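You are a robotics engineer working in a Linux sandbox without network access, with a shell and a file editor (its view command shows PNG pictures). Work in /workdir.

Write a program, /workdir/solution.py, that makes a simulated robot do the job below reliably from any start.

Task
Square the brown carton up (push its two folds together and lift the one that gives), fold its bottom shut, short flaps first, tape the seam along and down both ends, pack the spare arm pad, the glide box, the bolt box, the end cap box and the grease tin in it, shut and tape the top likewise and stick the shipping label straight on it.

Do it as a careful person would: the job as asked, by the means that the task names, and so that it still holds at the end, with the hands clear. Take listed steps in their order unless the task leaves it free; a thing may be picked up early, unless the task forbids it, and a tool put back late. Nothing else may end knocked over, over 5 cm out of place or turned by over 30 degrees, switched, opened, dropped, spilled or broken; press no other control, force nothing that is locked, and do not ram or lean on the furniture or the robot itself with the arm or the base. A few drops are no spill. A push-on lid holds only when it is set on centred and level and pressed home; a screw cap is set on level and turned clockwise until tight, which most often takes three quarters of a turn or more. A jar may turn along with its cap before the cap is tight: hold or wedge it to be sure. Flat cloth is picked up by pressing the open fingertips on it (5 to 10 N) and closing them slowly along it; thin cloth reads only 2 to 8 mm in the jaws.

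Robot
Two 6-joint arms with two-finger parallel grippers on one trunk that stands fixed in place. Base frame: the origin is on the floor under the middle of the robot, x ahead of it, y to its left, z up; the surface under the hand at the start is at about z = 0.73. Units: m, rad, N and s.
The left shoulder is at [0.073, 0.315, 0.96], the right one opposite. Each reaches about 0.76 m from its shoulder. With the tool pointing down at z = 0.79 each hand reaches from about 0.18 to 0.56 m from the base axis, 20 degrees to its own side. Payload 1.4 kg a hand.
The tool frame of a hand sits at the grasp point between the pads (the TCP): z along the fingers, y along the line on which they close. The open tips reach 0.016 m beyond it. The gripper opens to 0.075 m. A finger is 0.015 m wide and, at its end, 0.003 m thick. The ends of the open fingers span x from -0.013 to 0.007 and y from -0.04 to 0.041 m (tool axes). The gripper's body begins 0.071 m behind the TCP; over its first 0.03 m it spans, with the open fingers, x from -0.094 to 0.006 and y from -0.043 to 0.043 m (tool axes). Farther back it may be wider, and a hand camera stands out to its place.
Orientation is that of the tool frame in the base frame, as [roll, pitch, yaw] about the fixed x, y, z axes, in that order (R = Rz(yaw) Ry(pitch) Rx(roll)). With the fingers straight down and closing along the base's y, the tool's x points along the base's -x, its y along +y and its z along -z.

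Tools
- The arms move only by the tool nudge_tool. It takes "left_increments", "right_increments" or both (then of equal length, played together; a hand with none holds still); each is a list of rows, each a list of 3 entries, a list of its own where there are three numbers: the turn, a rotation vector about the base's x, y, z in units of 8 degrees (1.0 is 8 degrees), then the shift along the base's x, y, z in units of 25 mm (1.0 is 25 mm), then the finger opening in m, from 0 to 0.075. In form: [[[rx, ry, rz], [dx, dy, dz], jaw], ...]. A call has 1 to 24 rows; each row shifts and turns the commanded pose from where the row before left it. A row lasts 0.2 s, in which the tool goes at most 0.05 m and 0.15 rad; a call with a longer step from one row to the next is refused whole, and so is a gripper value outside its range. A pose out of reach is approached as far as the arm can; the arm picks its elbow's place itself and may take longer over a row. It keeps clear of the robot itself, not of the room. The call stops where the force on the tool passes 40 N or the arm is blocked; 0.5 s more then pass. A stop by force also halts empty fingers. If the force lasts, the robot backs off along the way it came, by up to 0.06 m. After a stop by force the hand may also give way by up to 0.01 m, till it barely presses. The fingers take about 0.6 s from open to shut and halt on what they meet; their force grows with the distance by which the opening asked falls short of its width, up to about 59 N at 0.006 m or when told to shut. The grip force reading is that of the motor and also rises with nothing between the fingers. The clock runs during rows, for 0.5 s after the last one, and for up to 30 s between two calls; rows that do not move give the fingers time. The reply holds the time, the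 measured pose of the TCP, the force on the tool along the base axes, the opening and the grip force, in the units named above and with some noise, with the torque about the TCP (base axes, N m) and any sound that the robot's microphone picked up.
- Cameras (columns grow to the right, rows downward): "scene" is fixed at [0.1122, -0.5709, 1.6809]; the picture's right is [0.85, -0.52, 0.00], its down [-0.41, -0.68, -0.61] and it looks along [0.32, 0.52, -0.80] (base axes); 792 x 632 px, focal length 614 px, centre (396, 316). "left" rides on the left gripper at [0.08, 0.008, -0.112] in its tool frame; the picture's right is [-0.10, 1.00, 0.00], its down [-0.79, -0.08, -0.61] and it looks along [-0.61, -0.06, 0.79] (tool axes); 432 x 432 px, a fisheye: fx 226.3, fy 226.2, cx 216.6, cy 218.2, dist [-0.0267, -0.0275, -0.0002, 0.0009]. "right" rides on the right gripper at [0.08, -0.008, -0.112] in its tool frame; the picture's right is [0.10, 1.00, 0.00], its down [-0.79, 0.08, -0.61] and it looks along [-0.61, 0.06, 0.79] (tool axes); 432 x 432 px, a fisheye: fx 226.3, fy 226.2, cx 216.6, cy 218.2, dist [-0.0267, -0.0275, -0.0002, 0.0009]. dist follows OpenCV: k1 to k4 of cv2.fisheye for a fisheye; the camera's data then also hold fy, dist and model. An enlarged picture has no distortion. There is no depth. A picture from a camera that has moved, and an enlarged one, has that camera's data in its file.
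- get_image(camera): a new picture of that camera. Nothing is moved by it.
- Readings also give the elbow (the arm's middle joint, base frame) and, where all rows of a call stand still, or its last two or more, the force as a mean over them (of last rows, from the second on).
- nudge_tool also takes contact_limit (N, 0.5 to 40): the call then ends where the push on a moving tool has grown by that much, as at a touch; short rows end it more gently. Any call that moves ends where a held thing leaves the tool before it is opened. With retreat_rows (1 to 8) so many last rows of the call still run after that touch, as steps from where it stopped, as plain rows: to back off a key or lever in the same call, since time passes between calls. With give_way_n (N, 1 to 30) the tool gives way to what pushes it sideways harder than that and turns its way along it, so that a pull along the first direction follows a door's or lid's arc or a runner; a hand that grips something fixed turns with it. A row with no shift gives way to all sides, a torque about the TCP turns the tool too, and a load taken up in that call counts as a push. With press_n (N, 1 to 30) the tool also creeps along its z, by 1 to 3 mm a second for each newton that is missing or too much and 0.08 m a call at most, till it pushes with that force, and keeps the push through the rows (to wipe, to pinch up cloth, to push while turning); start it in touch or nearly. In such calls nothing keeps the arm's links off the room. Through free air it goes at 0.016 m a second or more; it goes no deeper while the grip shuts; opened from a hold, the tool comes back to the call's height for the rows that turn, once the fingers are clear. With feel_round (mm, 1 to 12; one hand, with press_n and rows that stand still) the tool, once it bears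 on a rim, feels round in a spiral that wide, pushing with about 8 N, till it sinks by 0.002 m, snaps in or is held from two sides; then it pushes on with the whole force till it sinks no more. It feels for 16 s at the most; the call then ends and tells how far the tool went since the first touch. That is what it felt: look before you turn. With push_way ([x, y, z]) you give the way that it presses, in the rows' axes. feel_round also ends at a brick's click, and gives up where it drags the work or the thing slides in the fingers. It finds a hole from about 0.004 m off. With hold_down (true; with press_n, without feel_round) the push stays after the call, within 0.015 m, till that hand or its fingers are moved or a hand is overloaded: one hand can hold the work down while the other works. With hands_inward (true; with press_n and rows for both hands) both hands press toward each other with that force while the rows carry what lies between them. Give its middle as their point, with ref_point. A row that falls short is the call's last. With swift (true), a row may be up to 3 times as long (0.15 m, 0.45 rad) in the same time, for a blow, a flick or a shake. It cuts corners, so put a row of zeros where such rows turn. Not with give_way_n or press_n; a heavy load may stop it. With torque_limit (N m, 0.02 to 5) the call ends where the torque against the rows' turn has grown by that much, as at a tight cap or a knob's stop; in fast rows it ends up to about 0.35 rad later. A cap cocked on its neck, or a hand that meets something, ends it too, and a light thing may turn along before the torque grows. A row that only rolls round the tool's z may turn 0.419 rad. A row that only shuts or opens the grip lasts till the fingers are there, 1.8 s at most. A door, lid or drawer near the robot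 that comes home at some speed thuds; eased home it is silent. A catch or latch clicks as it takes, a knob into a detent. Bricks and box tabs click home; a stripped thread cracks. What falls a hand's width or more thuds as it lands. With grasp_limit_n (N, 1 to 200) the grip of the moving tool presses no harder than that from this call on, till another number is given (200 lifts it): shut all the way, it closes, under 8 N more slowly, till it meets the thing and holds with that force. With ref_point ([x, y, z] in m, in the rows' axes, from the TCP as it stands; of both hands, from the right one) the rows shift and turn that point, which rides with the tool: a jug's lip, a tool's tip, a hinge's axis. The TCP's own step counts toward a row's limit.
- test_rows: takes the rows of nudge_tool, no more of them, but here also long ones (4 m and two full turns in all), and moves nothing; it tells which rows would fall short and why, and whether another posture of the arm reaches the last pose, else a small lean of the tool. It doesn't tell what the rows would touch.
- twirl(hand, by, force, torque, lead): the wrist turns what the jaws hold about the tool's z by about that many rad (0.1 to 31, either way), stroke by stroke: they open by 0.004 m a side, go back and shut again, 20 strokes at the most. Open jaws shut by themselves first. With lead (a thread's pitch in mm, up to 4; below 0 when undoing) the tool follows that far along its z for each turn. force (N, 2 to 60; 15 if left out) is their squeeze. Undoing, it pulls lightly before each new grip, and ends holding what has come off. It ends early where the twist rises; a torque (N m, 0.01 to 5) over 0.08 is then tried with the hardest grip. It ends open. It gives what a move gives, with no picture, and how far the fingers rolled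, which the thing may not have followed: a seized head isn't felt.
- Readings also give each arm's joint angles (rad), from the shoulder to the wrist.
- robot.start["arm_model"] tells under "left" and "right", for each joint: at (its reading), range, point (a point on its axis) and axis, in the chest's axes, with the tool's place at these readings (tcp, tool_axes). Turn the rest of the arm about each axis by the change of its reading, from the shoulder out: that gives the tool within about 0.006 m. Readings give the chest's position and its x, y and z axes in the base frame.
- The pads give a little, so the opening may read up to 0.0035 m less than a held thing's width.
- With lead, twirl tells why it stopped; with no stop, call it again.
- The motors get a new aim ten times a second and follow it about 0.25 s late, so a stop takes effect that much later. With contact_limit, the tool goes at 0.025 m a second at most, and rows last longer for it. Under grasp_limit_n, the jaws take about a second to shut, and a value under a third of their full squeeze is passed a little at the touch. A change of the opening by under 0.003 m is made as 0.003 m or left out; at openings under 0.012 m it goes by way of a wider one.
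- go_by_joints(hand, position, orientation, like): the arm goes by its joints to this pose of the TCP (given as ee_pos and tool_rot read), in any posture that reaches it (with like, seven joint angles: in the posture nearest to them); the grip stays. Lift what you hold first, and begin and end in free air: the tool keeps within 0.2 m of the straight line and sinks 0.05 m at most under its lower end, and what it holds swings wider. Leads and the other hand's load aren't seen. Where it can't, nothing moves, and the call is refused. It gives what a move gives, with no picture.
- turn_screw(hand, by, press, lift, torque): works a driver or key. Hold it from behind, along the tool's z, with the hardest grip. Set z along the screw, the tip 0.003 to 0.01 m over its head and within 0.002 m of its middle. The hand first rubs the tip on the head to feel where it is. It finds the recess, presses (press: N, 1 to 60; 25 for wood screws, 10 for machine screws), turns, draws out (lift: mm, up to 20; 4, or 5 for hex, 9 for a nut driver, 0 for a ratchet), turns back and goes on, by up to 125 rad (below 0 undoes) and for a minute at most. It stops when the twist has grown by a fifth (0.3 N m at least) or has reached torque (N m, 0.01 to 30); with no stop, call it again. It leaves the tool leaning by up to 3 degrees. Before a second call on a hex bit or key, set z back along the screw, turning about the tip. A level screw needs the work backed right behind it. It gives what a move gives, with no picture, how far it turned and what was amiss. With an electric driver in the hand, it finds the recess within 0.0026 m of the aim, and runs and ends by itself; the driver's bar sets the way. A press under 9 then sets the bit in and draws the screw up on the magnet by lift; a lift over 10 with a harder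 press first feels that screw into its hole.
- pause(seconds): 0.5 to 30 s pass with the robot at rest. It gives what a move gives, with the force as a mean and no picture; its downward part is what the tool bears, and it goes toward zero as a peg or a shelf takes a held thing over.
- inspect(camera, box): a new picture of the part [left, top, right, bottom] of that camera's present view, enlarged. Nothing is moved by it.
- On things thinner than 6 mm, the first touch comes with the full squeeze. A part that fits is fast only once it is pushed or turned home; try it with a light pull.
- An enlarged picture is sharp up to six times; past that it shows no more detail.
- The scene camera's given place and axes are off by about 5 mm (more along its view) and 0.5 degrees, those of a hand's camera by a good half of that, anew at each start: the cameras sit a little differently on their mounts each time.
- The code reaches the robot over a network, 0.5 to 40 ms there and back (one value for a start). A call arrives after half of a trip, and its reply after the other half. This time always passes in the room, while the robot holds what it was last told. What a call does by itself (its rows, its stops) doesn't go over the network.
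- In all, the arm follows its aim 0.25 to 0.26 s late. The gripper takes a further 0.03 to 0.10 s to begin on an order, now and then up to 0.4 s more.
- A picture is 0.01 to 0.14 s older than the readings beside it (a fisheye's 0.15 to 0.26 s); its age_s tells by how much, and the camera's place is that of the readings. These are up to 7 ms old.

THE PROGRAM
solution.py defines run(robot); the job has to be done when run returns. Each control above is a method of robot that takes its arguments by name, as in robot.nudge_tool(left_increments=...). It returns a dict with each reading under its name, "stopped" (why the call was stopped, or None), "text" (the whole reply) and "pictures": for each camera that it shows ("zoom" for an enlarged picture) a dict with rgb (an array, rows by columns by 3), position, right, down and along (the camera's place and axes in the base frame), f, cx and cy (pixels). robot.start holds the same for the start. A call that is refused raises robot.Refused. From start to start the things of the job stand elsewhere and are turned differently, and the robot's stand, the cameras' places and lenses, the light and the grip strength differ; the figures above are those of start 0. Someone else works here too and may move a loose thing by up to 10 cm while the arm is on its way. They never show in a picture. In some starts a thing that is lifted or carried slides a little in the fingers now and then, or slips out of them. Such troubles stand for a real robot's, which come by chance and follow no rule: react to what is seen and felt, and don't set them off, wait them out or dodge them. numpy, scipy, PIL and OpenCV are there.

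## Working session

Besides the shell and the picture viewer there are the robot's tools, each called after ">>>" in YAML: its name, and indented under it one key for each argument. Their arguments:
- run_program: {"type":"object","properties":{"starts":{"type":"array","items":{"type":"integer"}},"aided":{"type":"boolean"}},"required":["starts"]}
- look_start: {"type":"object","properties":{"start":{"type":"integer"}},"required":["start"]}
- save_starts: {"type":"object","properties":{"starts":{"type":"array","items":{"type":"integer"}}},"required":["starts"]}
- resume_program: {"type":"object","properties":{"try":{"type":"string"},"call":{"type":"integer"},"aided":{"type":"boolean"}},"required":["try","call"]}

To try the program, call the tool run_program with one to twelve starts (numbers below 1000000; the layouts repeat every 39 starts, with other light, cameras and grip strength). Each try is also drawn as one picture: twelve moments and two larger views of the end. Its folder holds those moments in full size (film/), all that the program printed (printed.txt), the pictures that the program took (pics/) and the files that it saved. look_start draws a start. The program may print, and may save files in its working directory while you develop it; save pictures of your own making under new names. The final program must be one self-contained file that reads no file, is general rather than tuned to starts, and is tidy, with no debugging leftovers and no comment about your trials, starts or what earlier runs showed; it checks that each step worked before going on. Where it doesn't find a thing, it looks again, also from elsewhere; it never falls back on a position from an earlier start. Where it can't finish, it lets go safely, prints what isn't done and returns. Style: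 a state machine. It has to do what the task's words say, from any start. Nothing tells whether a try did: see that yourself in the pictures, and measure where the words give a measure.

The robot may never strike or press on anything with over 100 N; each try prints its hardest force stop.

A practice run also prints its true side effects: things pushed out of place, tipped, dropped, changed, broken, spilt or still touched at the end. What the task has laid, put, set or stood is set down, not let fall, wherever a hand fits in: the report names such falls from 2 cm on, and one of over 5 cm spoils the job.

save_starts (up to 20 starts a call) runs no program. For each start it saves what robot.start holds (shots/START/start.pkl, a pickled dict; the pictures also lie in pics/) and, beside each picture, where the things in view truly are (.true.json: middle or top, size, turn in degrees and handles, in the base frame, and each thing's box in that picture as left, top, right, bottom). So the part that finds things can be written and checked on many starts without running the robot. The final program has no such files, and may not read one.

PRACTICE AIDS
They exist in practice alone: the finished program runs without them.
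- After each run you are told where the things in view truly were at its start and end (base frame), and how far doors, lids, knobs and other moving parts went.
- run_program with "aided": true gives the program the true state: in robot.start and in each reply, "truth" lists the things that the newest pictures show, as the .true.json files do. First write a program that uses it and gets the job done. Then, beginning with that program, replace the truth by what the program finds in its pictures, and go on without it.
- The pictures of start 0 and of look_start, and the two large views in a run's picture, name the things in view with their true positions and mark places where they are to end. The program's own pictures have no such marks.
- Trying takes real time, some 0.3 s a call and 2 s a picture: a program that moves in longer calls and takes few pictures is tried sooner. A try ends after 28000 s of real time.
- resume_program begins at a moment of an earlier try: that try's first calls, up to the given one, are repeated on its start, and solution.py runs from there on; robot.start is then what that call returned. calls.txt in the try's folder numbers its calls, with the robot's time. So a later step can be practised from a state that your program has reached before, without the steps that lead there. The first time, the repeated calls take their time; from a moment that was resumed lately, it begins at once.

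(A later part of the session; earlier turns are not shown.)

```bash
cd /workdir; cat src/job.py
```

```text
# ---------------------------------------------------------------- the job

LEANS = range(4, 60, 2)
PIVOT, RETRIES = 0.036, 4
SHUT = dict(left=0, right=0)
# For each thing that is picked up: its width between the jaws (a box may have fallen on its side), its weight and
# the squeeze that it bears.
HANDLING = {'gun': ((0.022,), 4.3, 200), 'spare arm pad': ((0.05,), 2.0, 20), 'glide box': ((0.05, 0.038), 2.4, 12),
            'bolt box': ((0.04, 0.03), 1.0, 12), 'end cap box': ((0.04, 0.034), 2.0, 12), 'grease tin': ((0.052,), 1.0, 12)}
# The load goes in as two stacks in the middle, out of the flaps' way. For each thing: its place in the carton, and
# the hand's lean and offset on it with which both the wrist and the camera clear the short flaps.
PACKING = {'spare arm pad': ((0.034, -0.02, 0.0), 14, 0.006), 'glide box': ((-0.034, -0.007, 0.0), 7, 0.01),
           'bolt box': ((0.034, -0.003, 0.024), 0, 0.006), 'end cap box': ((-0.034, -0.002, 0.038), 7, 0.011),
           'grease tin': ((0.034, -0.002, 0.054), 0, 0.002)}
STEPS = (('square the carton up', 'fold the bottom shut', 'tape the bottom') + tuple(f'pack the {name}' for name in ITEMS)
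         + ('put the order board back', 'fold the top shut', 'tape the top', 'put the tape gun back', 'stick the label on'))
# The strokes that fold two opposite flaps, the left hand's and the right hand's. For each: the flap's angle,
# how far from its crease it is pushed, and how hard. Each hand braces the carton against the other.
SHORT_STROKES = np.array([[key, key] for key in ((0, 0.068, 0), (18, 0.067, 3), (45, 0.064, 3.3), (75, 0.061, 3.3),
                                                 (110, 0.058, 3), (140, 0.056, 2.5))])
LONG_STROKES = np.array([[(0, 0.075, 0), (0, 0.05, 0)], [(16, 0.075, 5.2), (10, 0.05, 5)], [(34, 0.074, 5.4), (10, 0.05, 4.5)],
                         [(24, 0.074, 2), (4, 0.05, 2)], [(24, 0.05, 2), (4, 0.075, 1.5)], [(30, 0.05, 6), (16, 0.075, 5.2)],
                         [(30, 0.05, 5), (50, 0.072, 5.5)], [(20, 0.052, 1), (36, 0.072, 1.5)], [(20, 0.077, 1), (36, 0.074, 1.5)],
                         [(32, 0.075, 5.4), (48, 0.073, 5.2)], [(50, 0.072, 5.6), (52, 0.07, 5.6)],
                         [(70, 0.068, 5.8), (70, 0.067, 5.8)], [(90, 0.066, 6), (90, 0.066, 6)]])
KEPT_BEND = 0.61


def packing_grips(name):
    """The ways to hold a thing across its width."""
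    (body,), (_, lean, offset) = SHAPES[name], PACKING[name]
    grip = tool((offset, 0, 2 * body.half[2] + 0.002), (np.tan(lean * DEG), 0, -1), -X)
    return [turn(a * DEG * Z) @ grip for a in range(0, 360, 45 if body.disc else 180)]


class Job:
    """The states of the job: each does one step, checks it and names the next."""

    def __init__(self, robot):
        self.arms = Arms(robot)
        self.eyes = Eyes(robot, self.arms)
        self.home, self.done, self.tries, self.failed = {}, set(), Counter(), None
        self.bent, self.stuck = np.zeros((2, 2)), set()

    def unpacked(self):
        return [name for name in ITEMS if name not in self.eyes.load]

    def end(self):
        return 'top' if self.eyes.carton.stance == ON_BOTTOM else 'bottom'

    def travel(self, goals, jaws=None):
        """Moves through free air, keeping high beyond the order board, where other things lie."""
        held = [self.arms[hand].held.name for hand in HANDS if self.arms[hand].held]
        beyond = box(shift(0.6, self.eyes.things.get('order board', shift(Y))[1, 3] + 0.45, TABLE), (0.8, 0.4, 0.26), GREY)
        obstacles = self.eyes.parts(*held) + self.eyes.leaflet + [beyond]
        if not self.arms.travel(goals, obstacles, jaws):
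            self.arms.travel({hand: park(hand) for hand in HANDS}, obstacles)
            if not self.arms.travel(goals, obstacles, jaws):
                raise Trouble('no free way for the arms')

    def park(self, *hands):
        self.travel({hand: park(hand) for hand in hands})

    def is_tube(self):
        """Whether the carton stands with no end shut, so that it can still go out of square."""
        return self.eyes.carton.stance == ON_FLAPS and 'fold the bottom shut' not in self.done

    def carton_views(self, *hands):
        return self.eyes.overlook(self.eyes.carton.middle()[:3, 3], 0.3) + self.eyes.look(*hands)

    def look_at_carton(self, *hands, **unsure):
        return self.eyes.find_carton(self.carton_views(*hands), **{'opening': 0.1 * self.is_tube(), **unsure})

    def go_to_carton(self, goals, jaws, **unsure):
        """Takes the hands to the carton, and finds it from there, where it should still be."""
        before = self.eyes.carton.place
        self.travel(goals, jaws)
        if pieces_between(before, self.look_at_carton(*HANDS, **unsure).place, 0.025, 0.2) > 1:
            raise Trouble('the carton has been moved')
        return self.eyes.carton

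    def look_at(self, name, *hands, sure=True):
        return self.eyes.find(name, self.eyes.overlook(self.eyes.things[name][:3, 3], 0.25) + self.eyes.look(*hands), sure)

    def look_at_board(self, guess):
        """Finds the order board near a guess, and what lies on it, which should have gone along."""
        eyes, things = self.eyes, self.eyes.things
        views = eyes.overlook(guess[:3, 3], 0.25) + eyes.look('left')
        riders = {name: inv(things['order board']) @ things[name] for name in self.unpacked() if eyes.on_board('order board', things[name])}
        things.update({name: guess @ pose for name, pose in riders.items()}, **{'order board': guess})
        board = eyes.find('order board', views, sure=False)
        things['order board'] = board = level(*board[:2, 3], heading(board))
        things.update({name: board @ pose for name, pose in riders.items()})
        for name in riders:
            with suppress(Trouble):
                eyes.find(name, views)
        return board

    def expect(self, **changes):
        """Notes what a move should have made of the carton, for the next look to start from."""
        self.eyes.carton = self.eyes.carton._replace(**changes)

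    def corridor(self, x):
        """The place midway between the two boards at x, turned along them."""
        lines = []
        for name, side in (('order board', 1), ('packing board', -1)):
            board = self.eyes.things[name]
            slope = np.tan(heading(board))
            across = SHAPES[name][0].half[1] * np.hypot(1, slope)
            lines.append((board[1, 3] + slope * (x - board[0, 3]) - side * across, np.arctan(slope)))
        return level(x, *np.mean(lines, 0))

    def before_leaflet(self, places, right):
        """The first of the places at which the lying carton, with its right end so far out, is clear of the leaflet."""
        edge = chain((CREASES[0] + FLAP, right, 0.005), (CREASES[0] + FLAP, LEFT_FOLD, 0.005), 0, 40)
        return max(places, key=lambda place: min(clearance(moved(place, edge), self.eyes.leaflet), 0.007))

    def flat_place(self):
        """Where the carton is opened: between the boards, and as far off as suits the arms and the leaflet allows."""
        ways = [(x, 0) for x in np.linspace(0.548, 0.504, 12)] + [(0.504 + 0.002 * a, -a) for a in range(3, 19, 3)] + [(0.495, 0)]
        return self.before_leaflet([self.corridor(x) @ turn(a * DEG * Z) @ shift(0, WIDTH / 2 - 0.004, 0) for x, a in ways], RIGHT_FOLD)

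    def tube_place(self, place):
        """Where the opened carton is stood up from: before the station, and with room for the hands at its near end."""
        place = place @ shift(0, np.clip(self.station()[1, 3] - place[1, 3], -0.16, 0), 0)
        return self.before_leaflet([shift(x * X) @ place @ turn(a * DEG * Z) for x in np.linspace(max(0.53 - place[0, 3], 0), 0, 10)
                                    for a in (0, 3, 6)], -LEFT_FOLD)

    def station(self):
        """Where the carton stands while it is shut and taped: there both hands get at its flaps and its seam."""
        x, aside = (0.42, 0) if self.unpacked() else (0.46, -0.04)
        y = np.clip(self.corridor(0.45)[1, 3] + aside, -0.05, 0.04)
        return level(x, y, (54 + 130 * y) * DEG)

    def gun_rest(self):
        """Where the gun lies between its uses: on its board and across the arm, so that it can be taken either way round."""
        things, rests = self.eyes.things, []
        for across in np.linspace(-0.005, 0.035, 9):
            x, y, z = apply(things['packing board'], (-0.115, across, BOARD + GUN_HEIGHT))
            bearing = np.arctan2(y - SHOULDER['right'][1], x - SHOULDER['right'][0])
            rests.append(level(x, y, bearing + 67 * DEG, z) @ shift(-SHAPES['gun'][0].pose[:3, 3] * [1, 1, 0]))
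        return max(rests, key=lambda rest: min(clearance(moved(rest, GUN_BALLS), placed(things['feeder'], SHAPES['feeder'])), 0.01))

    def hover(self, hand, name, grips):
        """Brings the open jaws close over a thing, and follows it if it is moved meanwhile. Returns the easiest grip."""
        arms, arm = self.arms, self.arms[hand]
        others, least = self.eyes.parts(name, 'order board', 'packing board'), min(HANDLING[name][0][0] + 0.028, 0.075)
        for _ in range(4):
            pose = self.eyes.things[name]
            grip = max(grips, key=lambda grip: arm.ease(pose @ grip, others))
            angles = arm.angles(pose @ grip)[0]
            jaw = max(np.linspace(0.075, least, 4), key=lambda jaw: min(clearance(arm.balls(angles, jaw), others), 0.002))
            self.travel({hand: arm.above(pose @ grip, 0.08)}, {hand: jaw})
            before, pose = pose, self.look_at(name, hand)
            if pieces_between(before, pose, 0.02, 0.25) == 1:
                arms.move({hand: raised(pose @ grip, 0.045 if name == 'gun' else 0.03)}, 0.02)
                arms.settle(hand)
                if pieces_between(pose, self.look_at(name, hand), 0.01, 0.15) == 1:
                    return grip
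                arms.move({hand: arm.above(pose @ grip, 0.08)})
        raise Trouble(f"the {name} doesn't stay in one place")

    def take(self, hand, name, grips):
        """Picks a thing up from above."""
        arms, arm = self.arms, self.arms[hand]
        widths, weight, squeeze = HANDLING[name]
        grip = self.hover(hand, name, grips)
        goal = self.eyes.things[name] @ grip
        arms.move({hand: goal}, 0.01)
        say('down', hand)  # dev
        if (arms.pose(hand) - goal)[2, 3] > 0.007:
            raise Trouble(f"the jaws don't get round the {name}")
        arms.settle(hand)
        self.home.setdefault(name, self.eyes.things[name])
        arms.stay(5, jaws={hand: 0}, grasp_limit_n=squeeze)
        say('grip', hand)  # dev
        if np.abs(np.subtract(widths, arms.opening(hand))).min() > 0.005:
            raise Trouble(f'the jaws missed the {name}')
        # The jaws have brought the thing to their middle; along and across them it has stayed where it was.
        seat = shift(apply(inv(arms.pose(hand)), goal[:3, 3]) * (1, 0, 1)) @ inv(grip)
        arm.held = Held(name, seat, GUN_BALLS if name == 'gun' else cover(SHAPES[name][0]), weight, arms.opening(hand))
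        arms.move({hand: arm.above(arm.goal, 0.05)})

    def put(self, hand, pose, wider):
        """Sets down what a hand holds close over its place, and opens the jaws by so much."""
        arms, arm = self.arms, self.arms[hand]
        held, goal = arm.held, pose @ inv(arm.held.pose)
        arms.move({hand: raised(goal, 0.016)}, 0.018)
        arms.settle(hand)
        arms.move({hand: raised(goal, -0.003)}, 0.006)
        say('set', hand)  # dev
        if (arms.pose(hand) - goal)[2, 3] > 0.016:
            raise Trouble(f'something is in the way of the {held.name}')
        self.eyes.things[held.name], arm.held, arm.point = pose, None, TIP * Z
        arms.stay(3, jaws={hand: held.width + wider})

    def move_gun(self, pose, grips=(CARRYING_GRIP, TAPING_GRIP)):
        """Lays the gun at a place, unless it lies there."""
        arm = self.arms['right']
        if not arm.held:
            if pieces_between(self.look_at('gun', 'right'), pose, 0.02, 0.2) == 1:
                return
            self.take('right', 'gun', grips)
        self.travel(dict(right=arm.above(pose @ inv(arm.held.pose), 0.05)))
        self.eyes.find_held('right', self.eyes.overlook(pose[:3, 3], 0.25) + self.eyes.look('right'))
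        self.put('right', pose, 0.028)
        self.arms.move(dict(right=arm.above(arm.goal, 0.08)))
        if pieces_between(self.look_at('gun', 'right'), pose, 0.025, 0.3) > 1:
            raise Trouble("the gun doesn't lie where it was set")

    def haul(self, spots, start, goal, press):
        """Takes a thing over the table from start to goal by fingertips at spots(hand, place), which push as press() tells."""
        arms, hands = self.arms, list(press())

        def lags():
            return np.array([(arms[h].goal - arms.pose(h))[:3, 3] * [1, 1, 0] for h in hands])

        arms.play({h: [spots(h, start)] * 4 for h in hands}, pushes=press())
        count, at_rest, pulls = pieces_between(start, goal, 0.03, 0.15), lags(), np.zeros((len(hands), 3))
        for k in range(count + 4):
            places = [blend(start, goal, min(1, (k + i / 3) / count)) for i in (1, 2, 3)]
            arms.play({h: [spots(h, place) for place in places] for h in hands}, rest=0,
                      pushes={h: press()[h] + pull for h, pull in zip(hands, pulls)})
            note('  haul', lag=((lags() - at_rest) * 1000).round()[:, :2].ravel(), pull=pulls[:, :2].ravel())  # dev
            if k >= count - 1 and np.abs(lags() - at_rest).max() < 0.006:
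                break
            # The harder a hand presses, the softer its wrist is sideways.
            pulls = np.clip(pulls + 380 / np.linalg.norm(press()[hands[0]]) * (lags() - at_rest), -6, 6)
        arms.ease_off(*hands)

    def drag(self, hands, spots, start, goal, weight):
        """Drags a flat thing under fingertips that spots(hand, place, height) sets on it."""
        arms, press = self.arms, 3 + weight
        arms.move({h: [spots(h, start, 0.015), spots(h, start, -0.002)] for h in hands}, 0.012)
        if max((arms.pose(h) - arms[h].goal)[2, 3] for h in hands) > 0.014:
            raise Trouble('something lies under a fingertip')
        ways = {h: (spots(h, goal, 0) - spots(h, start, 0))[:3, 3] * [1, 1, 0] for h in hands}
        pushes = {h: 0.28 * (press + weight) * way / max(np.linalg.norm(way), 0.02) - press * Z for h, way in ways.items()}
        self.haul(lambda h, place: spots(h, place, -0.002), start, goal, lambda: pushes)
        arms.move({h: arms[h].above(arms.pose(h), 0.06) for h in hands})

    def move_board(self, goal):
        """Drags the order board, with what lies on it, under a fingertip set where there is room; unless it is there."""
        arm, board = self.arms['left'], self.eyes.things['order board']
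        spots = [np.sign(board[0, 0]) * vec(x, y, 0) for x in np.linspace(0, -0.075, 11) for y in (0, -0.012, 0.012, -0.03, 0.03)]

        def room(spot):
            return min(clearance(moved(board, np.array([[*spot[:2], 0.03, 0]])), self.eyes.parts('order board')), 0.04) - 0.2 * abs(spot[1])
< truncated lines 251-657 >
...4)), pushes=dict(left=0 * Z))
        self.park('left')
        arms.move(dict(right=aim(wall + 0.016, 0.11, 55)))
        # The tape rips off its roll every 20 mm as it sticks, and snaps where it is cut.
        for part, sounds, rips in (('near end', near, 3), ('seam', seam, 11), ('far end', far, 3)):
            if sum('rip' in sound for sound in sounds) >= rips and not any('snap' in sound for sound in sounds[:-1]):
                self.stuck.add(part)
        if len(self.stuck) == 3:
            self.done.add(f'tape the {self.end()}')
        elif self.tries['tape'] < RETRIES:
            raise Trouble("the tape didn't stick all the way")
        return 'lay_gun'

    def lay_gun(self):
        """Lays the gun on its board, ready to be taken either way round."""
        self.move_gun(self.gun_rest())
        self.look_at_carton('left', flaps=0.1)
        if self.tries['tape']:
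            return 'tape'
        return 'turn_over' if self.end() == 'bottom' else 'turn_carton'

    def turn_over(self):
        """Lifts the carton by two points below its middle, so that it swings bottom down, and sets it down."""
        arms, eyes = self.arms, self.eyes
        grip, high = CREASES[0] + FLAP - PIVOT, 0.178
        goal = self.station()
        tips = self.clasp(grip, goal, high)
        place = eyes.carton.place
        arms.stay(3, pushes=self.inward(10))
        arms.move({h: [tips(h, place, grip + 0.024), tips(h, goal, grip + 0.044, 0, 10)] for h in HANDS}, 0.012)
        arms.move({h: tips(h, goal, high, 0, 15) for h in HANDS}, 0.008)
        arms.wait(8)
        if self.tries['turn_over']:
            # Fingertips that twist against each other don't hold the carton back by their friction.
            for twist in (10, 0):
                arms.move({h: tips(h, goal, high, 0, 15 + SIDE[h] * twist) for h in HANDS}, pushes=self.inward(10))
        if np.linalg.norm(arms.tip('left') - arms.tip('right')) < WIDTH - 0.015:
            raise Trouble('the carton slipped out of the hands')
        say('up')  # dev
        peek('up')  # dev
        arms.move({h: tips(h, goal, 0.12, 0, 15) for h in HANDS}, 0.012)
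        arms.move({h: tips(h, goal, LID + PIVOT - 0.003, 0, 15) for h in HANDS}, 0.008)
        say('down')  # dev
        self.unclasp()
        self.expect(place=goal)
        if not self.is_upright():
            raise Trouble("the carton didn't turn over")
        return 'fetch_board'

    def is_upright(self):
        """Finds the carton with its bottom taped, and tells whether it stands on that."""
        eyes, views = self.eyes, self.carton_views(*HANDS)
        upright = eyes.carton._replace(stance=ON_BOTTOM, flaps=np.zeros(4))
        inverted = upright._replace(stance=ON_FLAPS, flaps=np.full(4, np.pi / 2))
        place = eyes.find_carton(views, [upright, inverted]).place
        if eyes.tape_on_top(views):
            eyes.carton = inverted._replace(place=place)
            return False
        eyes.find_carton(views, [upright._replace(place=place)], 0.05, 0.05)
        self.bent, self.stuck = np.zeros((2, 2)), set()
        return True

    def fetch_board(self):
        """Brings the carton and the order board to where the left hand reaches straight down to both."""
        left, things = self.arms['left'], self.eyes.things
        self.park('left')
        board = self.look_at_board(things['order board'])
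        self.home.setdefault('order board', board)
        grips = [[things[name] @ grip for grip in packing_grips(name)] for name in self.unpacked()]
        rim = np.pad(edge_points(box(shift(0, 0, 0.02), (WIDTH + 2 * CARD, 2 * END, 0.03), BROWN), 0.02)[0], ((0, 0), (0, 1)))

        def ease(pull, others=()):
            return min(0.13, *(max(left.ease(shift(-pull * X) @ grip, others) for grip in ways) for ways in grips))

        def room(place):
            around = placed(shift(-pull * X) @ board, SHAPES['order board']) + self.eyes.parts('carton')
            return min(4 * clearance(moved(place, rim), around) + 0.05, ease(pull, self.eyes.carton._replace(place=place).parts()))

        pull = max(np.arange(0, 0.25, 0.01), key=ease)
        pull += 0.025 * (pull > 0)
        self.slide(max((level(0.375, y, (49 + 100 * y) * DEG) for y in np.linspace(0.04, -0.05, 10)), key=room))
        self.park('right')
        self.move_board(shift(-pull * X) @ board)
        return 'pack'

    def pack(self):
        """Takes the next thing from the order board and sets it in the carton."""
        arms, eyes, arm, name = self.arms, self.eyes, self.arms['left'], self.unpacked()[0]
        if not arm.held:
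            self.take('left', name, packing_grips(name))

        def spot():
            place = eyes.carton.place @ shift(PACKING[name][0] + 2 * CARD * Z)
            return level(*place[:2, 3], heading(place @ tool(0 * Z, -Z, Y) @ arm.held.pose), place[2, 3])

        def over(pose, *heights):
            return [arm.above(pose, TABLE + z - pose[2, 3]) for z in heights]

        self.travel(dict(left=over(spot() @ inv(arm.held.pose), 0.24)[0]))
        views = self.carton_views(*HANDS)
        eyes.find_held('left', views[1:2])
        eyes.find_carton(views, flaps=0.05)
        arms.move(dict(left=over(spot() @ inv(arm.held.pose), 0.24, 0.21)))
        arms.settle('left')
        arms.move(dict(left=over(spot() @ inv(arm.held.pose), 0.18, 0.15, 0.125)), 0.018)
        self.put('left', spot(), 0.01)
        arms.move(dict(left=over(arm.goal, 0.125, 0.15, 0.18)), 0.02)
        inside = eyes.look('left')
        arms.move(dict(left=over(arm.goal, 0.23)))
        pose, met = eyes.adjust(SHAPES[name], eyes.things[name], (0.01, 0.01, 0.003, 0, 0, 0.12), inside, name, NEAR_SPREADS)
        note('packed', met=met, thing=(name, pose))  # dev
        if met < HARDLY_MET:
            pose = inv(eyes.carton.place) @ eyes.things[name]
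            eyes.things[name] = self.look_at_carton(*HANDS, flaps=0.1).place @ pose
            if not eyes.in_carton(eyes.find(name, inside + eyes.look('left'))):
                raise Trouble(f"the {name} isn't in the carton")
        return self.count_load('pack')

    def count_load(self, more):
        """Takes what was seen inside the carton as packed, and names the state for more of that, or the one after."""
        eyes = self.eyes
        for name in self.unpacked():
            if eyes.in_carton(eyes.things[name]):
                eyes.load[name] = inv(eyes.carton.place) @ eyes.things.pop(name)
                self.done.add(f'pack the {name}')
        return more if self.unpacked() else 'return_board'

    def return_board(self):
        """Pushes the order board back, and slides the carton to the station."""
        self.look_at_board(self.eyes.things['order board'])
        self.move_board(self.home['order board'])
        self.done.add('put the order board back')
        self.slide(self.station())
        return 'fold_short'

    def turn_carton(self):
        """Turns the carton's seam toward the robot, as the label will lie in the hand."""
        y = np.clip(self.corridor(0.48)[1, 3], -0.06, 0.04)
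        self.slide(level(0.48, y, (98 + 100 * y) * DEG))
        self.park('left')
        return 'return_gun'

    def return_gun(self):
        """Turns the gun back to how it lay."""
        self.move_gun(self.home['gun'], [CARRYING_GRIP])
        self.done.add('put the tape gun back')
        return 'label'

    def label(self):
        """Draws the label off its feeder and lays it on the carton, beside the seam."""
        arms, eyes, label = self.arms, self.eyes, self.eyes.things['label']

        def spot():
            return eyes.carton.centre() @ shift(-0.044, 0, LID) @ turn(-np.pi / 2 * Z)

        def at(label, back, up, grip):
            return label @ shift(-back, 0, up) @ grip

        grips = [label_grip(slope, yaw) for slope in (20, 28, 36, 44) for yaw in (0, -8, -16, 8)]
        grip = arms['right'].easiest(lambda grip: [at(label, 0.045, 0.01, grip), at(spot(), 0.04, 0.01, grip)], grips)
        self.travel(dict(right=at(label, 0.045, 0.02, grip)), dict(right=0.03))
        label = self.look_at('label', 'right')
        for back in (0.03, 0.0):
            arms.move(dict(right=at(label, back, 0, grip)), 0.01)
            arms.settle('right')
        arms.stay(5, jaws=dict(right=0), grasp_limit_n=20)
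        say('pinch', 'right')  # dev
        arms.move(dict(right=[at(label, 0.02, 0.015, grip), at(label, 0.04, 0.04, grip)]), 0.008)
        arms.move(dict(right=at(label, 0.04, 0.11, grip)))
        _, met = eyes.adjust(SHAPES['label'], label, (0.005, 0.005, 0, 0, 0, 0.05), eyes.overlook(label[:3, 3], 0.2) + eyes.look('right'), 'label')
        note('left on the feeder', met=met)  # dev
        if met > WELL_MET:
            raise Trouble('the jaws missed the label')
        arms.move(dict(right=at(spot(), 0, 0.095, grip)))
        self.look_at_carton('right')
        arms.move(dict(right=at(spot(), 0, 0.07, grip)))
        arms.settle('right')
        peek('over', 0.15)  # dev
        arms.move(dict(right=at(spot(), 0, 0.007, grip)), 0.008)
        peek('down', 0.15)  # dev
        arms.stay(3, jaws=dict(right=0.008))
        arms.move(dict(right=[at(spot(), 0.03, 0.01, grip), at(spot(), 0.04, 0.06, grip)]), 0.008)
        eyes.things['label'] = spot()
        return 'press_label'

    def press_label(self):
        """Presses the label down from end to end, and checks that it sits straight."""
        arms, eyes = self.arms, self.eyes

        def tips(along, height):
            return arms['right'].eased(lambda lean: slanted('right', eyes.things['label'], (along, 0, height), lean, 0))

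        self.travel(dict(right=tips(0, 0.06)), dict(right=0.045))
        label = self.look_at('label', 'right')
        for along in (0, 0.042, -0.042):
            arms.move(dict(right=[tips(along, 0.015), tips(along, -0.002)]), 0.015)
            arms.stay(3, pushes=dict(right=-8 * Z))
            arms.move(dict(right=tips(along, 0.015)), pushes=dict(right=0 * Z))
        self.park(*HANDS)
        if abs((inv(self.look_at_carton(*HANDS).place) @ label)[0, 0]) > np.sin(10 * DEG):
            print("The label doesn't sit straight.")
        self.done.add('stick the label on')
        return None

    def let_go(self):
        """Takes the pushes off, lets go of all but a thing that is still held, and draws the hands back."""
        arms, eyes = self.arms, self.eyes
        with suppress(Trouble):
            arms.ease_off(*HANDS)
        arms.wait(1)
        for hand, arm in arms.arm.items():
            if arm.held and abs(arms.opening(hand) - arm.held.width) > 0.008:
                pose = arms.pose(hand) @ arm.held.pose
                eyes.things[arm.held.name] = level(*pose[:2, 3], heading(pose), TABLE + BOARD)
                eyes.missing.add(arm.held.name)
                arm.held = None
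            arm.point = TIP * Z
        with suppress(Trouble):
            arms.stay(3, jaws={h: arms[h].jaw if arms[h].held else min(arms.opening(h) + 0.012, 0.075) for h in HANDS})
        for hand, arm in arms.arm.items():
            if pieces_between(arm.goal, park(hand), 0.03, 0.3) > 1:
                back = arm.eased(lambda way: arm.above(arm.goal @ shift(0, 0, -way), 0.015), (0.03, 0.02, 0.01, 0), 0.06)
                with suppress(Trouble):
                    arms.move({hand: [back, arm.above(back, 0.07)]}, 0.02)

    def search(self, name):
        """Looks for a thing from several places, and farther round."""
        eyes = self.eyes
        x, y, _ = eyes.things[name][:3, 3]
        hand = 'left' if y > 0 else 'right'
        views = eyes.overlook(vec(x, y, TABLE), 0.35) + eyes.look(hand)
        for aside in () if self.arms[hand].held else (0.08, -0.08):
            point = (np.clip(x, 0.33, 0.45), SIDE[hand] * np.clip(abs(y) + aside, 0.1, 0.5), 0.99)
            self.travel({hand: self.arms[hand].eased(lambda lean: slanted(hand, np.eye(4), point, 14 + lean, 0))}, {hand: 0.075})
            views += eyes.overlook(vec(x, y, TABLE), 0.35) + eyes.look(hand)
        eyes.find(name, views, sure=False, reach=0.22)

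    def recover(self):
        """After trouble: gets the hands clear, finds how things stand now, and goes on from there."""
        eyes, state = self.eyes, self.failed
        self.let_go()
        self.park(*HANDS)
        if state == 'survey':
            return state
        for name in sorted(eyes.missing):
            self.search(name)
        if state in ('centre', 'squeeze', 'square_up', 'stand_up'):
            return self.take_stock()
        if state == 'turn_over':
            return 'fetch_board' if self.is_upright() else state
        if state in ('fold_short', 'fold_long'):
            self.expect_flaps()
        self.look_at_carton(*HANDS, flaps=0.15)
        if state == 'pack' and not self.arms['left'].held:
            return self.count_load('fetch_board')
        return 'lay_gun' if state in ('tape', 'return_gun') else state

    def take_stock(self):
        """Finds how far the carton has been opened, and names the step that comes next."""
        carton = self.eyes.carton
        guesses = [carton._replace(stance=LYING, opening=a * DEG) for a in (2, 20, 45, 70, 90)]
        if self.failed == 'stand_up':
            guesses.append(Carton(self.station(), ON_FLAPS, np.pi / 2, np.zeros(4)))
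        carton = self.look_at_carton(*HANDS, guesses=guesses, opening=0.15)
        if carton.stance == ON_FLAPS:
            return 'fold_short'
        return 'centre' if carton.opening < 10 * DEG else 'square_up' if carton.opening < 60 * DEG else 'stand_up'

    def give_up(self):
        """Sets down what the hands hold where it came from, and takes them away."""
        self.let_go()
        for hand, arm in self.arms.arm.items():
            if arm.held:
                name = arm.held.name
                place = self.gun_rest() if name == 'gun' else self.home[name]
                self.travel({hand: arm.above(place @ inv(arm.held.pose), 0.05)})
                self.put(hand, place, 0.02)
                self.arms.move({hand: arm.above(arm.goal, 0.08)})
        self.park(*HANDS)


def run(robot):
    job, state = Job(robot), 'survey'
    job, state = spy(job, state)  # dev
    while state:
        try:
            following = getattr(job, state)()
            job.tries[state] = 0
        except Trouble as trouble:
            print(f'{state}: {trouble}')
            peek('TROUBLE %s %s' % (state, trouble))  # dev
            job.tries[state] += 1
            job.failed = job.failed if state == 'recover' else state
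            following = None if state == 'give_up' else 'give_up' if job.tries[state] > RETRIES else 'recover'
        state = following
        state = mark(state)  # dev
    undone = [step for step in STEPS if step not in job.done]
    print('Not done: ' + ', '.join(undone) + '.' if undone else 'The job is done.')
```

```bash
cd /workdir; sed -n 250,460p src/job.py
```

```text
            return min(clearance(moved(board, np.array([[*spot[:2], 0.03, 0]])), self.eyes.parts('order board')), 0.04) - 0.2 * abs(spot[1])

        def tip(hand, place, height):
            point = apply(place, spot + (BOARD + height) * Z)
            return arm.eased(lambda lean: slanted(hand, np.eye(4), point, lean, 0, Y if goal[1, 3] < 0.33 else -Y))

        for _ in range(4):
            if pieces_between(board, goal, 0.025, 0.3) == 1:
                return
            before, spot = board, max(spots, key=room)
            self.travel(dict(left=tip('left', board, 0.06)), dict(left=0))
            board = self.look_at_board(board)
            if pieces_between(board, before, 0.012, 0.1) == 1 and room(spot) > max(map(room, spots)) - 0.012:
                self.drag(['left'], tip, board, goal, 4.5 + sum(HANDLING[name][1] for name in self.unpacked()))
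                board = self.look_at_board(blend(board, goal, 0.8))
        if pieces_between(board, goal, 0.025, 0.3) > 1:
            raise Trouble("the order board doesn't follow")

    def clasp(self, height, goal, goal_height):
        """Sets both hands' fingertips on the long walls of the standing carton. Returns their poses by place and height."""
        arms, place = self.arms, self.eyes.carton.place

        def tips(hand, place, height, out=0.0, spin=0, swing=None):
            opening = self.eyes.carton.opening if self.is_tube() else np.pi / 2
            return on_long_wall(hand, place, opening, height, (swings[hand] if swing is None else swing) - SIDE[hand] * spin, out)

        ends = ((place, height + 0.02, 0.03), (place, height), (goal, goal_height))
        swings = {h: arms[h].easiest(lambda s: [tips(h, *end, swing=s) for end in ends], sorted(range(-40, most, 5), key=lambda s: abs(s - best)))
                  for h, best, most in (('left', 45, 95), ('right', 20, 60))}
        place = self.go_to_carton({h: tips(h, *ends[0]) for h in HANDS}, SHUT, flaps=0.05).place
        arms.move({h: tips(h, place, height, 0.015) for h in HANDS})
        arms.settle(*HANDS)
        arms.move({h: tips(h, place, height) for h in HANDS}, 0.008)
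        return tips

    def inward(self, force):
        """Pushes of the two hands toward each other."""
        way = unit(self.arms.tip('right') - self.arms.tip('left'))
        return dict(left=force * way, right=-force * way)

    def unclasp(self):
        arms, out = self.arms, self.inward(-0.025)
        arms.ease_off(*HANDS)
        arms.move({h: [shift(out[h] + up * Z) @ arms[h].goal for up in (0.003, 0.03)] for h in HANDS})

    def slide(self, goal, slack=1):
        """Slides the standing carton to a place, unless it is there."""
        for _ in range(3):
            if pieces_between(self.eyes.carton.place, goal, 0.012 * slack, 0.09 * slack) == 1:
                return
            height = 0.08 if self.eyes.carton.stance == ON_BOTTOM else 0.15
            tips = self.clasp(height, goal, height)
            self.haul(lambda h, place: tips(h, place, height), self.eyes.carton.place, goal, lambda: self.inward(8))
            self.unclasp()
            self.expect(place=goal)
            self.look_at_carton(*HANDS, flaps=0.05)
        if pieces_between(self.eyes.carton.place, goal, 0.025, 0.17) > 1:
            raise Trouble("the carton doesn't slide to its place")

    def survey(self):
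        """Finds everything, and learns from the same pictures how arms and cameras stray."""
        arms, eyes = self.arms, self.eyes
        self.park(*HANDS)
        views = eyes.look(*CAMERAS)
        eyes.first_look(views)
        eyes.calibrate(views, (14, 10, 7, 5, 3))
        eyes.find_small_things(views)
        middle = eyes.carton.middle()[:3, 3]
        for view in SURVEY:
            self.travel({h: arms[h].eased(lambda more: survey_pose(h, middle, view, more), range(0, 50, 5)) for h in HANDS})
            views += eyes.look(*HANDS)
        self.travel({hand: park(hand) for hand in HANDS}, SHUT)
        for hand in HANDS:
            eyes.sight_fingertips(hand, views)
        for pose in (eyes.carton.middle(), eyes.things['order board'], eyes.things['packing board']):
            views += eyes.overlook(pose[:3, 3], 0.25)
        eyes.calibrate(views, (10, 7, 5, 3))
        eyes.find_small_things(views[:3] + views[-5:])
        met = eyes.calibrate(views, (4, 3, 2, 1.5, 1.3))
        note('survey', met=met, views=views)  # dev
        if met < WELL_MET:
            raise Trouble("the pictures don't agree")
        eyes.find_leaflet(views[:3] + views[-5:], views)
        return 'turn_gun'

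    def turn_gun(self):
        """Turns the gun on its board, out of the carton's way and to where it can be taken for taping."""
        self.move_gun(self.gun_rest())
        return 'centre'

    def centre(self):
        """Drags the flat carton to the middle between the boards, where there is room at both folds."""
        arms, goal = self.arms, self.flat_place()
        spots = dict(left=(-0.02, 0.07, 0.01), right=(-0.02, -0.13, 0.014))

        def tips(hand, place, height, lean=None):
            return slanted(hand, place, spots[hand] + height * Z, lean or leans[hand], 10)

        place = self.look_at_carton(*HANDS).place
        for _ in range(3):
            if pieces_between(place, goal, 0.015, 0.1) == 1:
                break
            leans = {h: arms[h].easiest(lambda lean: [tips(h, p, 0.04, lean) for p in (place, goal)], LEANS) for h in HANDS}
            place = self.go_to_carton({h: tips(h, place, 0.04) for h in HANDS}, SHUT).place
            self.drag(HANDS, tips, place, shift(0.005 * X) @ goal, 1)
            self.expect(place=goal)
            place = self.look_at_carton(*HANDS).place
        if pieces_between(place, goal, 0.025, 0.17) > 1:
            raise Trouble("the carton isn't between the boards")
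        return 'squeeze'

    def at_fold(self, hand, place, y, z):
        """Shut fingertips beside the lying carton, toed in so that one corner of them meets its fold."""
        tilt, toe = dict(left=(24, 8), right=(16, -4))[hand]
        toed = place @ shift(-0.025, y, 0) @ turn(toe * DEG * Z)
        return self.arms[hand].eased(lambda lean: slanted(hand, toed, z * Z, lean, tilt), LEANS)

    def touch_down(self, place, spots):
        """Sets fingertips on the table beside the carton's folds, and tells where they are from its place."""
        arms = self.arms
        arms.move({h: self.at_fold(h, place, y, 0.02) for h, y in spots.items()})
        arms.settle(*spots)
        arms.move({h: self.at_fold(h, place, y, -0.002) for h, y in spots.items()}, 0.008)
        arms.stay(2, pushes={h: -3 * Z for h in spots})
        return {h: apply(inv(place), arms.tip(h)) for h in spots}

    def squeeze(self):
        """Pushes the folds together till the carton gives, and lifts the right one."""
        arms, spots = self.arms, dict(left=LEFT_FOLD + 0.008, right=RIGHT_FOLD - 0.01)
        place = self.go_to_carton({h: self.at_fold(h, self.eyes.carton.place, spots[h], 0.035) for h in HANDS}, SHUT).place
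        floor = self.touch_down(place, spots)['right'][2]

        def at(hand):
            return apply(inv(place), arms.tip(hand))

        # Only a push on the lower edge of the upper layer opens the carton: any higher or lower just tilts it.
        aim = floor + 0.015
        for _ in range(5):
            arms.move(dict(right=[self.at_fold('right', place, RIGHT_FOLD - out, aim) for out in (0.013, 0.008)]), 0.005,
                      pushes=dict(right=0 * Z))
            arms.move(dict(right=self.at_fold('right', place, RIGHT_FOLD + 0.009, aim)), 0.005)
            too_high = at('right')[2] - floor - 0.0106
            note('clamp', left=at('left') * 1000, right=at('right') * 1000, floor=floor * 1000, over=(at('right')[2] - floor) * 1000, span=(at('left') - at('right'))[1] * 1000)  # dev
            if abs(too_high) < 0.0013:
                break
            aim -= 0.8 * too_high
        stop, grip, across = at('left'), at('right'), place[:3, 1]

        def press(force, openings, step=0.008):
            """Lifts the right fold under a push, and tells how much nearer the hands are than that push explains."""
            rights = [self.at_fold('right', place, *(grip + right_fold(a) + 0.00033 * force * Y)[1:]) for a in openings]
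            arms.move(dict(left=self.at_fold('left', place, stop[1] - 0.00033 * force, stop[2] - 0.003), right=rights), step,
                      pushes=dict(left=-3 * Z - force * across, right=force * across))
            return np.linalg.norm(stop - grip) - np.linalg.norm(at('left') - at('right')) - 0.0008 * force

        most = 20 + 3 * self.tries['squeeze']
        for force, opening in [(4, 2), (7, 3), (7, 11)] + [(force, 11) for force in np.linspace(10, most, most // 3 - 2)]:
            nearer = press(force, [opening])
            peek('f%d nearer %.1f' % (force, nearer * 1000))  # dev
            if nearer > 0.012:
                raise Trouble('a fingertip slipped off its fold')
        for force, opening in ((12, 16), (10, 22), (7, 35)):
            nearer = press(force, [opening])
        peek('gave nearer %.1f' % (nearer * 1000))  # dev
        if nearer > 0.009:
            press(4, (40, 45, 50), 0.012)
            press(2, range(55, 86, 5), 0.012)
            peek('upright')  # dev
        press(0, range(80 if nearer > 0.009 else 30, 10, -10), 0.025)
        arms.ease_off(*HANDS)
        arms.move(dict(left=raised(arms.pose('left'), 0.04), right=shift(0.04 * Z - 0.015 * across) @ arms.pose('right')))
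        guesses = [self.eyes.carton._replace(opening=a * DEG) for a in (4, 20)]
        if self.look_at_carton(*HANDS, guesses=guesses, opening=0.1).opening < 10 * DEG:
            raise Trouble("the carton didn't give")
        return 'square_up'

    def square_up(self):
        """Lifts the right fold till the carton is square, and on past that, so that it stays open."""
        arms, carton = self.arms, self.eyes.carton
        right, start = arms['right'], max(carton.opening / DEG - 5, 12)

        def held(place, opening, out=0.0):
            return right.eased(lambda lean: cradle(place, opening, lean, out), range(14, 60, 2))

        goals = dict(left=self.at_fold('left', carton.place, LEFT_FOLD + 0.008, 0.035), right=raised(held(carton.place, start, 0.02), 0.02))
        place = self.go_to_carton(goals, dict(left=0, right=CRADLE_JAW), opening=0.05).place
        stop = self.touch_down(place, dict(left=LEFT_FOLD + 0.008))['left']
        arms.move(dict(right=held(place, start, 0.02)), 0.015)
        arms.move(dict(right=held(place, start, -0.005)), 0.01)
        place, across = place @ shift(0, stop[1] - LEFT_FOLD - 0.006, 0), place[:3, 1]
        arms.play(dict(right=[held(place, a) for a in np.arange(start + 3, 62, 4)]), pushes=dict(right=3 * across))
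        arms.play(dict(right=[held(place, a) for a in range(62, 91, 4)]), pushes=dict(right=1.5 * across - 2 * Z))
        peek('ninety')  # dev
        arms.move(dict(left=self.at_fold('left', place, LEFT_FOLD + 0.006, 0.018), right=held(place, 90)), 0.008,
                  pushes=dict(left=0 * Z, right=1.5 * across - Z))
        place = self.tube_place(place)
        arms.move(dict(left=self.at_fold('left', place, LEFT_FOLD + 0.004, 0.018), right=held(place, 90)), 0.012,
                  pushes=dict(left=-2.5 * across, right=2 * across - Z))
        self.expect(place=place, opening=np.pi / 2)
        carton = self.look_at_carton(*HANDS, opening=0.15)
        if carton.opening < 70 * DEG:
            raise Trouble('the right fold slipped out of the hand')
        place = carton.place
        arms.play(dict(right=[held(place, a) for a in range(91, 96)]), pushes=dict(right=2 * across - 6 * Z))
        peek('shifted')  # dev
        arms.move(dict(left=self.at_fold('left', place, LEFT_FOLD + 0.06, 0.05)), pushes=dict(left=0 * Z))
        self.park('left')
        peek('alone')  # dev
        arms.play(dict(right=[held(place, a) for a in range(99, 115, 3)]), pushes=dict(right=across - 6 * Z))
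        peek('114')  # dev
        arms.play(dict(right=[held(place, a) for a in range(116, 141, 4)]), pushes=dict(right=-2 * Z), rest=10)
```

```bash
cd /workdir; sed -n 460,662p src/job.py
```

```text
        arms.play(dict(right=[held(place, a) for a in range(116, 141, 4)]), pushes=dict(right=-2 * Z), rest=10)
        peek('over')  # dev
        arms.play(dict(right=[raised(held(place, a), 0.006) for a in range(136, 110, -4)]), pushes=dict(right=0 * Z), rest=0)
        arms.move(dict(right=right.above(held(place, 111), 0.06)), 0.015)
        guesses = [self.eyes.carton._replace(opening=a * DEG) for a in (25, 50, 75, 100)]
        if not 60 * DEG < self.look_at_carton(*HANDS, guesses=guesses, opening=0.15).opening < 115 * DEG:
            raise Trouble("the carton doesn't stay square")
        self.done.add('square the carton up')
        return 'stand_up'

    def stand_up(self):
        """Takes the tube by its two short bottom flaps and stands it at the station, bottom up."""
        arms, carton, end = self.arms, self.eyes.carton, self.station()
        slopes = dict(left=26, right=26)

        def ready(hand, back):
            return raised(pinch(hand, carton.middle(), carton.opening, slopes[hand], -back), 0.04)

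        backs = {h: arms[h].easiest(lambda back: ready(h, back), (0.018, 0.014, 0.01, 0.006), 0.07) for h in HANDS}
        carton = self.go_to_carton({h: ready(h, backs[h]) for h in HANDS}, dict(left=0.04, right=0.04), opening=0.1)
        for depth in (0.01 - min(backs.values()), PINCH_DEPTH):
            arms.move({h: pinch(h, carton.middle(), carton.opening, slopes[h], depth) for h in HANDS}, 0.012)
            arms.settle(*HANDS)
        start = level(*carton.middle()[:2, 3], heading(carton.place))

        def hold(hand, angle, lift, slope=None):
            return pinch(hand, tipped(start, end, angle, lift), np.pi / 2, slopes[hand] if slope is None else slope)

        def carry(stages):
            arms.move({h: [hold(h, *stage) for stage in stages] for h in HANDS})
            say('carried')  # dev
            peek('carried')  # dev
            if min(map(arms.opening, HANDS)) < 0.001:
                raise Trouble('a flap slipped out of the jaws')

        arms.stay(5, jaws=SHUT, grasp_limit_n=20)
        say('pinch')  # dev
        carry([(a, 0.015) for a in range(4, 45, 4)] + [(48, 0.008), (50, 0)])
        for hand in HANDS:
            arms.stay(2, jaws={hand: 0.016})
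            slopes[hand] = arms[hand].easiest(lambda s: [hold(hand, a, 0.01, s) for a in (50, 80, 90)],
                                              sorted(range(-40, 28, 4), key=lambda s: abs(s + 24)))
            arms.move({hand: hold(hand, 50, 0)})
            arms.stay(4, jaws={hand: 0})
        carry([(a, min(0.014, (a - 46) / 1000)) for a in range(54, 91, 4)] + [(90, 0.003)])
        arms.stay(2, jaws=dict(left=0.03, right=0.03))
        arms.move({h: arms[h].above(arms[h].goal, 0.04) for h in HANDS})
        self.expect(place=end, stance=ON_FLAPS, opening=np.pi / 2)
        self.look_at_carton(*HANDS)
        return 'fold_short'

    def bend(self, short, at, centre, strokes):
        """Pushes the short or the long flaps through strokes, with fingertips at(hand, angle, reach), and feels them go."""
        arms, bent = self.arms, self.bent[short].copy()
        for a, b in zip(strokes, strokes[1:]):
            angles, reaches, forces = np.linspace(a, b, int(max(np.abs(b - a)[:, 0].max(), 12) / 4.5) + 1)[1:].T
            # A flap that was bent before pushes back only past the angle that it has kept.
            angles = np.maximum(angles, bent[:, None] * (KEPT_BEND + (1 - KEPT_BEND) * forces / strokes[..., 2].max()))
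            arms.play({h: [at(h, *row) for row in zip(angles[i], reaches[i])] for i, h in enumerate(HANDS)}, rest=0,
                      pushes={h: -forces[i, :, None] * (np.outer(SIDE[h] * np.cos(angles[i] * DEG), centre[:3, short])
                                                        + np.outer(np.sin(angles[i] * DEG), Z)) for i, h in enumerate(HANDS)})
            angle, reach = np.transpose([flap_under(h, centre, short, arms.tip(h)) for h in HANDS])
            peek('stroke %d %d tips %.0f %.0f reach %.0f %.0f' % (*b[:, 0], *angle, *reach * 1000)) if b[:, 2].min() > 2 else 0  # dev
            if (reach < 0.6 * b[:, 1]).any() or (angle < b[:, 0] - 25).any():
                raise Trouble("a flap doesn't give")
            self.bent[short] = np.maximum(self.bent[short], np.minimum(angle, b[:, 0]) - 5)
        return angle

    def expect_flaps(self):
        """Notes how far the flaps stay bent by themselves."""
        (back, front), (left, right) = np.minimum(KEPT_BEND * self.bent, 90)
        self.expect(flaps=vec(front, left, back, right) * DEG)

    def fold_short(self):
        """Folds the short flaps in, and keeps them bent well past flat till they hardly spring back."""
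        self.slide(self.station(), 1.5)
        arms, centre = self.arms, self.eyes.carton.centre()

        def at(hand, angle, reach, *off):
            return arms[hand].eased(lambda lean: on_short_flap(hand, centre, angle, reach, lean, *off))

        centre = self.go_to_carton({h: at(h, 0, 0.1, 0.028) for h in HANDS}, SHUT, opening=0.05).centre()
        arms.move({h: at(h, 0, 0.068, 0.02) for h in HANDS}, 0.015)
        reached, aims = self.bend(1, at, centre, SHORT_STROKES), vec(140, 140)
        for _ in range(4):
            aims += np.clip(151 - reached, 0, 10)
            arms.play({h: [at(h, aim, 0.056)] * 3 for h, aim in zip(HANDS, aims)})
            reached = vec(*(flap_under(h, centre, 1, arms.tip(h))[0] for h in HANDS))
            peek('bend %.0f %.0f' % tuple(reached))  # dev
            if reached.min() > 147:
                break
        if reached.min() < 140:
            raise Trouble("a short flap doesn't go far enough")
        arms.wait(30)
        peek('held')  # dev
        arms.play({h: [at(h, a, 0.058) for a in range(140, 59, -10)] for h in HANDS}, pushes={h: 0 * Z for h in HANDS})
        arms.move({h: arms[h].above(arms[h].goal, 0.06) for h in HANDS})
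        self.bent[1] = reached
        self.expect_flaps()
        self.look_at_carton(*HANDS, opening=0.03, flaps=0.05)
        return 'fold_long'

    def fold_long(self):
        """Folds the long flaps by turns, and creases them."""
        self.slide(self.station(), 2.5)
        arms, centre = self.arms, self.eyes.carton.centre()

        def at(hand, angle, reach, *off):
            return arms[hand].eased(lambda lean: on_long_flap(hand, centre, angle, reach, lean, *off))

        centre = self.go_to_carton(dict(left=at('left', 0, 0.075, 0.025), right=at('right', 0, 0.052, 0.025)), SHUT, flaps=0.05).centre()
        arms.move(dict(left=at('left', 0, 0.075, 0.02), right=at('right', 0, 0.052, 0.02)))
        if self.bend(0, at, centre, LONG_STROKES).min() < 84:
            raise Trouble("a long flap doesn't go flat")
        arms.wait(15)
        arms.move({h: [shift(SIDE[h] * out * centre[:3, 0] + up * Z) @ arms[h].goal for out, up in ((0.015, 0.04), (0.03, 0.08))]
                   for h in HANDS}, pushes={h: 0 * Z for h in HANDS})
        self.expect_flaps()
        self.look_at_carton(*HANDS, opening=0.03, flaps=0.1)
        self.done.add(f'fold the {self.end()} shut')
        return 'tape'

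    def tape(self):
        """Holds the long flaps shut and runs the gun up one end, along the seam and down the other end."""
        arms, eyes, gun = self.arms, self.eyes, self.arms['right']
        self.slide(self.station(), 2.5)
        self.park('left')
        self.take('right', 'gun', [TAPING_GRIP])
        centre, steer, wall, top = eyes.carton.centre(), np.zeros(3), END + ROLLER_RADIUS, LID + ROLLER_RADIUS
        # The play of the wrist lets the roller stray sideways as the gun swings over. A further pass runs a little aside.
        aside = (-0.0035, -0.0075, 0.0005)[self.tries['tape'] % 3]

        def aim(y, z, pitch):
            return rolling(centre @ shift(steer + (aside - 0.025 * y) * X), y, z, pitch) @ inv(gun.held.pose)

        def look():
            views = eyes.overlook(centre[:3, 3], 0.35) + eyes.look(*HANDS)
            if not eyes.find_held('right', views):
                raise Trouble("can't make out how the gun sits in the jaws")
            if inv(gun.held.pose)[2, 3] > TAPING_GRIP[2, 3] + 0.012:
                raise Trouble('the gun has slid in the jaws')
            gun.point = apply(gun.held.pose, ROLLER)
            return eyes.find_carton(views, flaps=0.05).centre()

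        def roll(stations, push=(0, 0), hold=None):
            """Steers the roller through stations (y, z, pitch) with a push (y, z), and returns what was heard at each."""
            force, extra, sounds = np.linalg.norm(push), 0.0, []
            way = vec(0, *push) / max(force, 1)
            along = np.eye(3) - np.outer(way, way)
            for y, z, pitch in stations:
                pushes = dict(right=(force + extra) * centre[:3, :3] @ way, **(dict(left=centre[:3, 1:3] @ hold) if hold else {}))
                arms.move({**{h: arms[h].goal for h in pushes}, 'right': aim(y, z, pitch)}, 0.012, pushes=pushes, rest=1)
                sounds.append(arms.heard[-1])
                off = apply(inv(centre), arms.tip('right')) - (aside - 0.025 * y, y, z)
                note('  roll', to=(round(y * 1000), round(z * 1000)), off=(off * 1000).round().astype(int), steer=(steer * 1000).round().astype(int), F=centre[:3, :3].T @ arms.force('right'), extra=float(extra), heard=arms.heard[-1])  # dev
                true_roller(centre)  # dev
                if np.abs(along @ off).max() > 0.025:
                    raise Trouble('the roller left the seam')
                steer[:] = np.clip(along @ (steer - 0.5 * off), -0.025, 0.025)
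                silent = len(sounds) >= 3 and not any('rip' in sound for sound in sounds[-3:])
                extra = np.clip(extra + 0.5 * (force - arms.force('right') @ centre[:3, :3] @ way) + 1.5 * silent, -1, 0.5 * force)
            return sounds

        self.travel(dict(left=raised(on_both_flaps(centre, 52)[0], 0.035), right=aim(-wall - 0.035, 0.02, 88)), dict(left=0.072))
        centre = look()
        arms.move(dict(left=raised(on_both_flaps(centre, 52)[0], 0.025)))
        arms.settle('left')
        angles = np.arange(48, 93, 4)
        poses, jaws = zip(*(on_both_flaps(centre, a) for a in angles))
        arms.play(dict(left=poses), dict(left=jaws), dict(left=-np.outer(np.interp(angles, (52, 90), (0, 13)), Z)))
        self.expect(flaps=np.full(4, np.pi / 2))
        centre = look()
        arms.move(dict(right=aim(-wall - 0.01, 0.003, 88)))
        arms.settle('right')
        near = roll([(-wall, 0.003, 88)], (3, 0), (-1.5, -13))
        near += roll([(-wall, z, 88) for z in (0.003, 0.012, 0.021, 0.03, 0.037, 0.042)], (6, 0), (-3, -13))
        near += roll([(-wall - 0.002, 0.043, 88)], hold=(0, -13))
        seam = roll([(-wall - 0.002, top, 87), (-END - 0.003, top + 0.005, 85), (-0.112, top + 0.003, 83)])
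        seam += roll([(-0.112, top, 82)], (0, -4))
        seam += roll([(y, top, 82) for y in np.linspace(-0.112, -0.002, 12)], (0, -8))
        arms.move(dict(left=shift(0.02 * centre[:3, 1] + 0.03 * Z) @ arms['left'].goal), pushes=dict(left=0 * Z))
        arms.move(dict(left=brace(centre, 0.03)), jaws=dict(left=0))
        centre = look()
        arms.move(dict(left=brace(centre, 0.003)), 0.01)
        arms.stay(2, pushes=dict(left=-12 * Z))
        seam += roll([(y, top, np.interp(y, (0, 0.12), (78, 44))) for y in np.linspace(0.008, 0.108, 11)], (0, -8))
        seam += roll([(0.108, top + 0.002, 46)])
        # Hanging past the end, the gun leans out in the play of the wrist.
        wall -= 0.006
        far = roll([(END + 0.006, top + 0.003, 42), (wall + 0.011, LID + 0.002, 40), (wall + 0.009, 0.041, 39), (wall + 0.001, 0.04, 38)])
        far += roll([(wall, 0.04, 38)], (-3, 0), (1.5, -15))
        far += roll(np.linspace((wall, 0.04, 38), (wall, 0.0, 41), 6), (-6, 0), (3, -17))
        for pitch in range(45, 75, 4):
            if any('snap' in sound for sound in far[-1:] + roll([(wall, 0.0, pitch)], (-5, 0))):
                break
        note('taped', rips=[sum('rip' in sound for sound in part) for part in (near, seam, far)], snaps=[sum('snap' in sound for sound in part) for part in (near, seam, far)], cut=pitch)  # dev
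        arms.move(dict(left=arms['left'].goal, right=aim(wall + 0.026, 0.015, 52)), 0.012, pushes=dict(left=-12 * Z, right=0 * Z))
        arms.move(dict(left=brace(centre, 0.04)), pushes=dict(left=0 * Z))
        self.park('left')
        arms.move(dict(right=aim(wall + 0.016, 0.11, 55)))
        # The tape rips off its roll every 20 mm as it sticks, and snaps where it is cut.
        for part, sounds, rips in (('near end', near, 3), ('seam', seam, 11), ('far end', far, 3)):
            if sum('rip' in sound for sound in sounds) >= rips and not any('snap' in sound for sound in sounds[:-1]):
```

```bash
cd /workdir; for r in 7 51 49 55; do echo == $r; cat runs/086_start$r/printed.txt | grep -v '^\s' | head -30; done
```

```text
== 7
tape: stopped in row 8 (right hand): the held thing left the tool; the commanded pose is now the measured one
pack: the jaws don't get round the end cap box
The label doesn't sit straight.
The job is done.
== 51
squeeze: a fingertip slipped off its fold
pack: the jaws don't get round the grease tin
press_label: can't make out the label
recover: can't make out the label
recover: can't make out the label
recover: can't make out the label
recover: can't make out the label
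recover: can't make out the label
Not done: stick the label on.
== 49
turn_over: can't make out the carton
fetch_board: can't make out the carton
fetch_board: can't make out the carton
fetch_board: can't make out the carton
fetch_board: can't make out the carton
fetch_board: the carton has been moved
Not done: pack the spare arm pad, pack the glide box, pack the bolt box, pack the end cap box, pack the grease tin, put the order board back, fold the top shut, tape the top, put the tape gun back, stick the label on.
== 55
pack: stopped in row 5 (left hand): the held thing left the tool; the commanded pose is now the measured one
tape: the tape didn't stick all the way
tape: the tape didn't stick all the way
tape: the tape didn't stick all the way
tape: the tape didn't stick all the way
Not done: tape the top.
```

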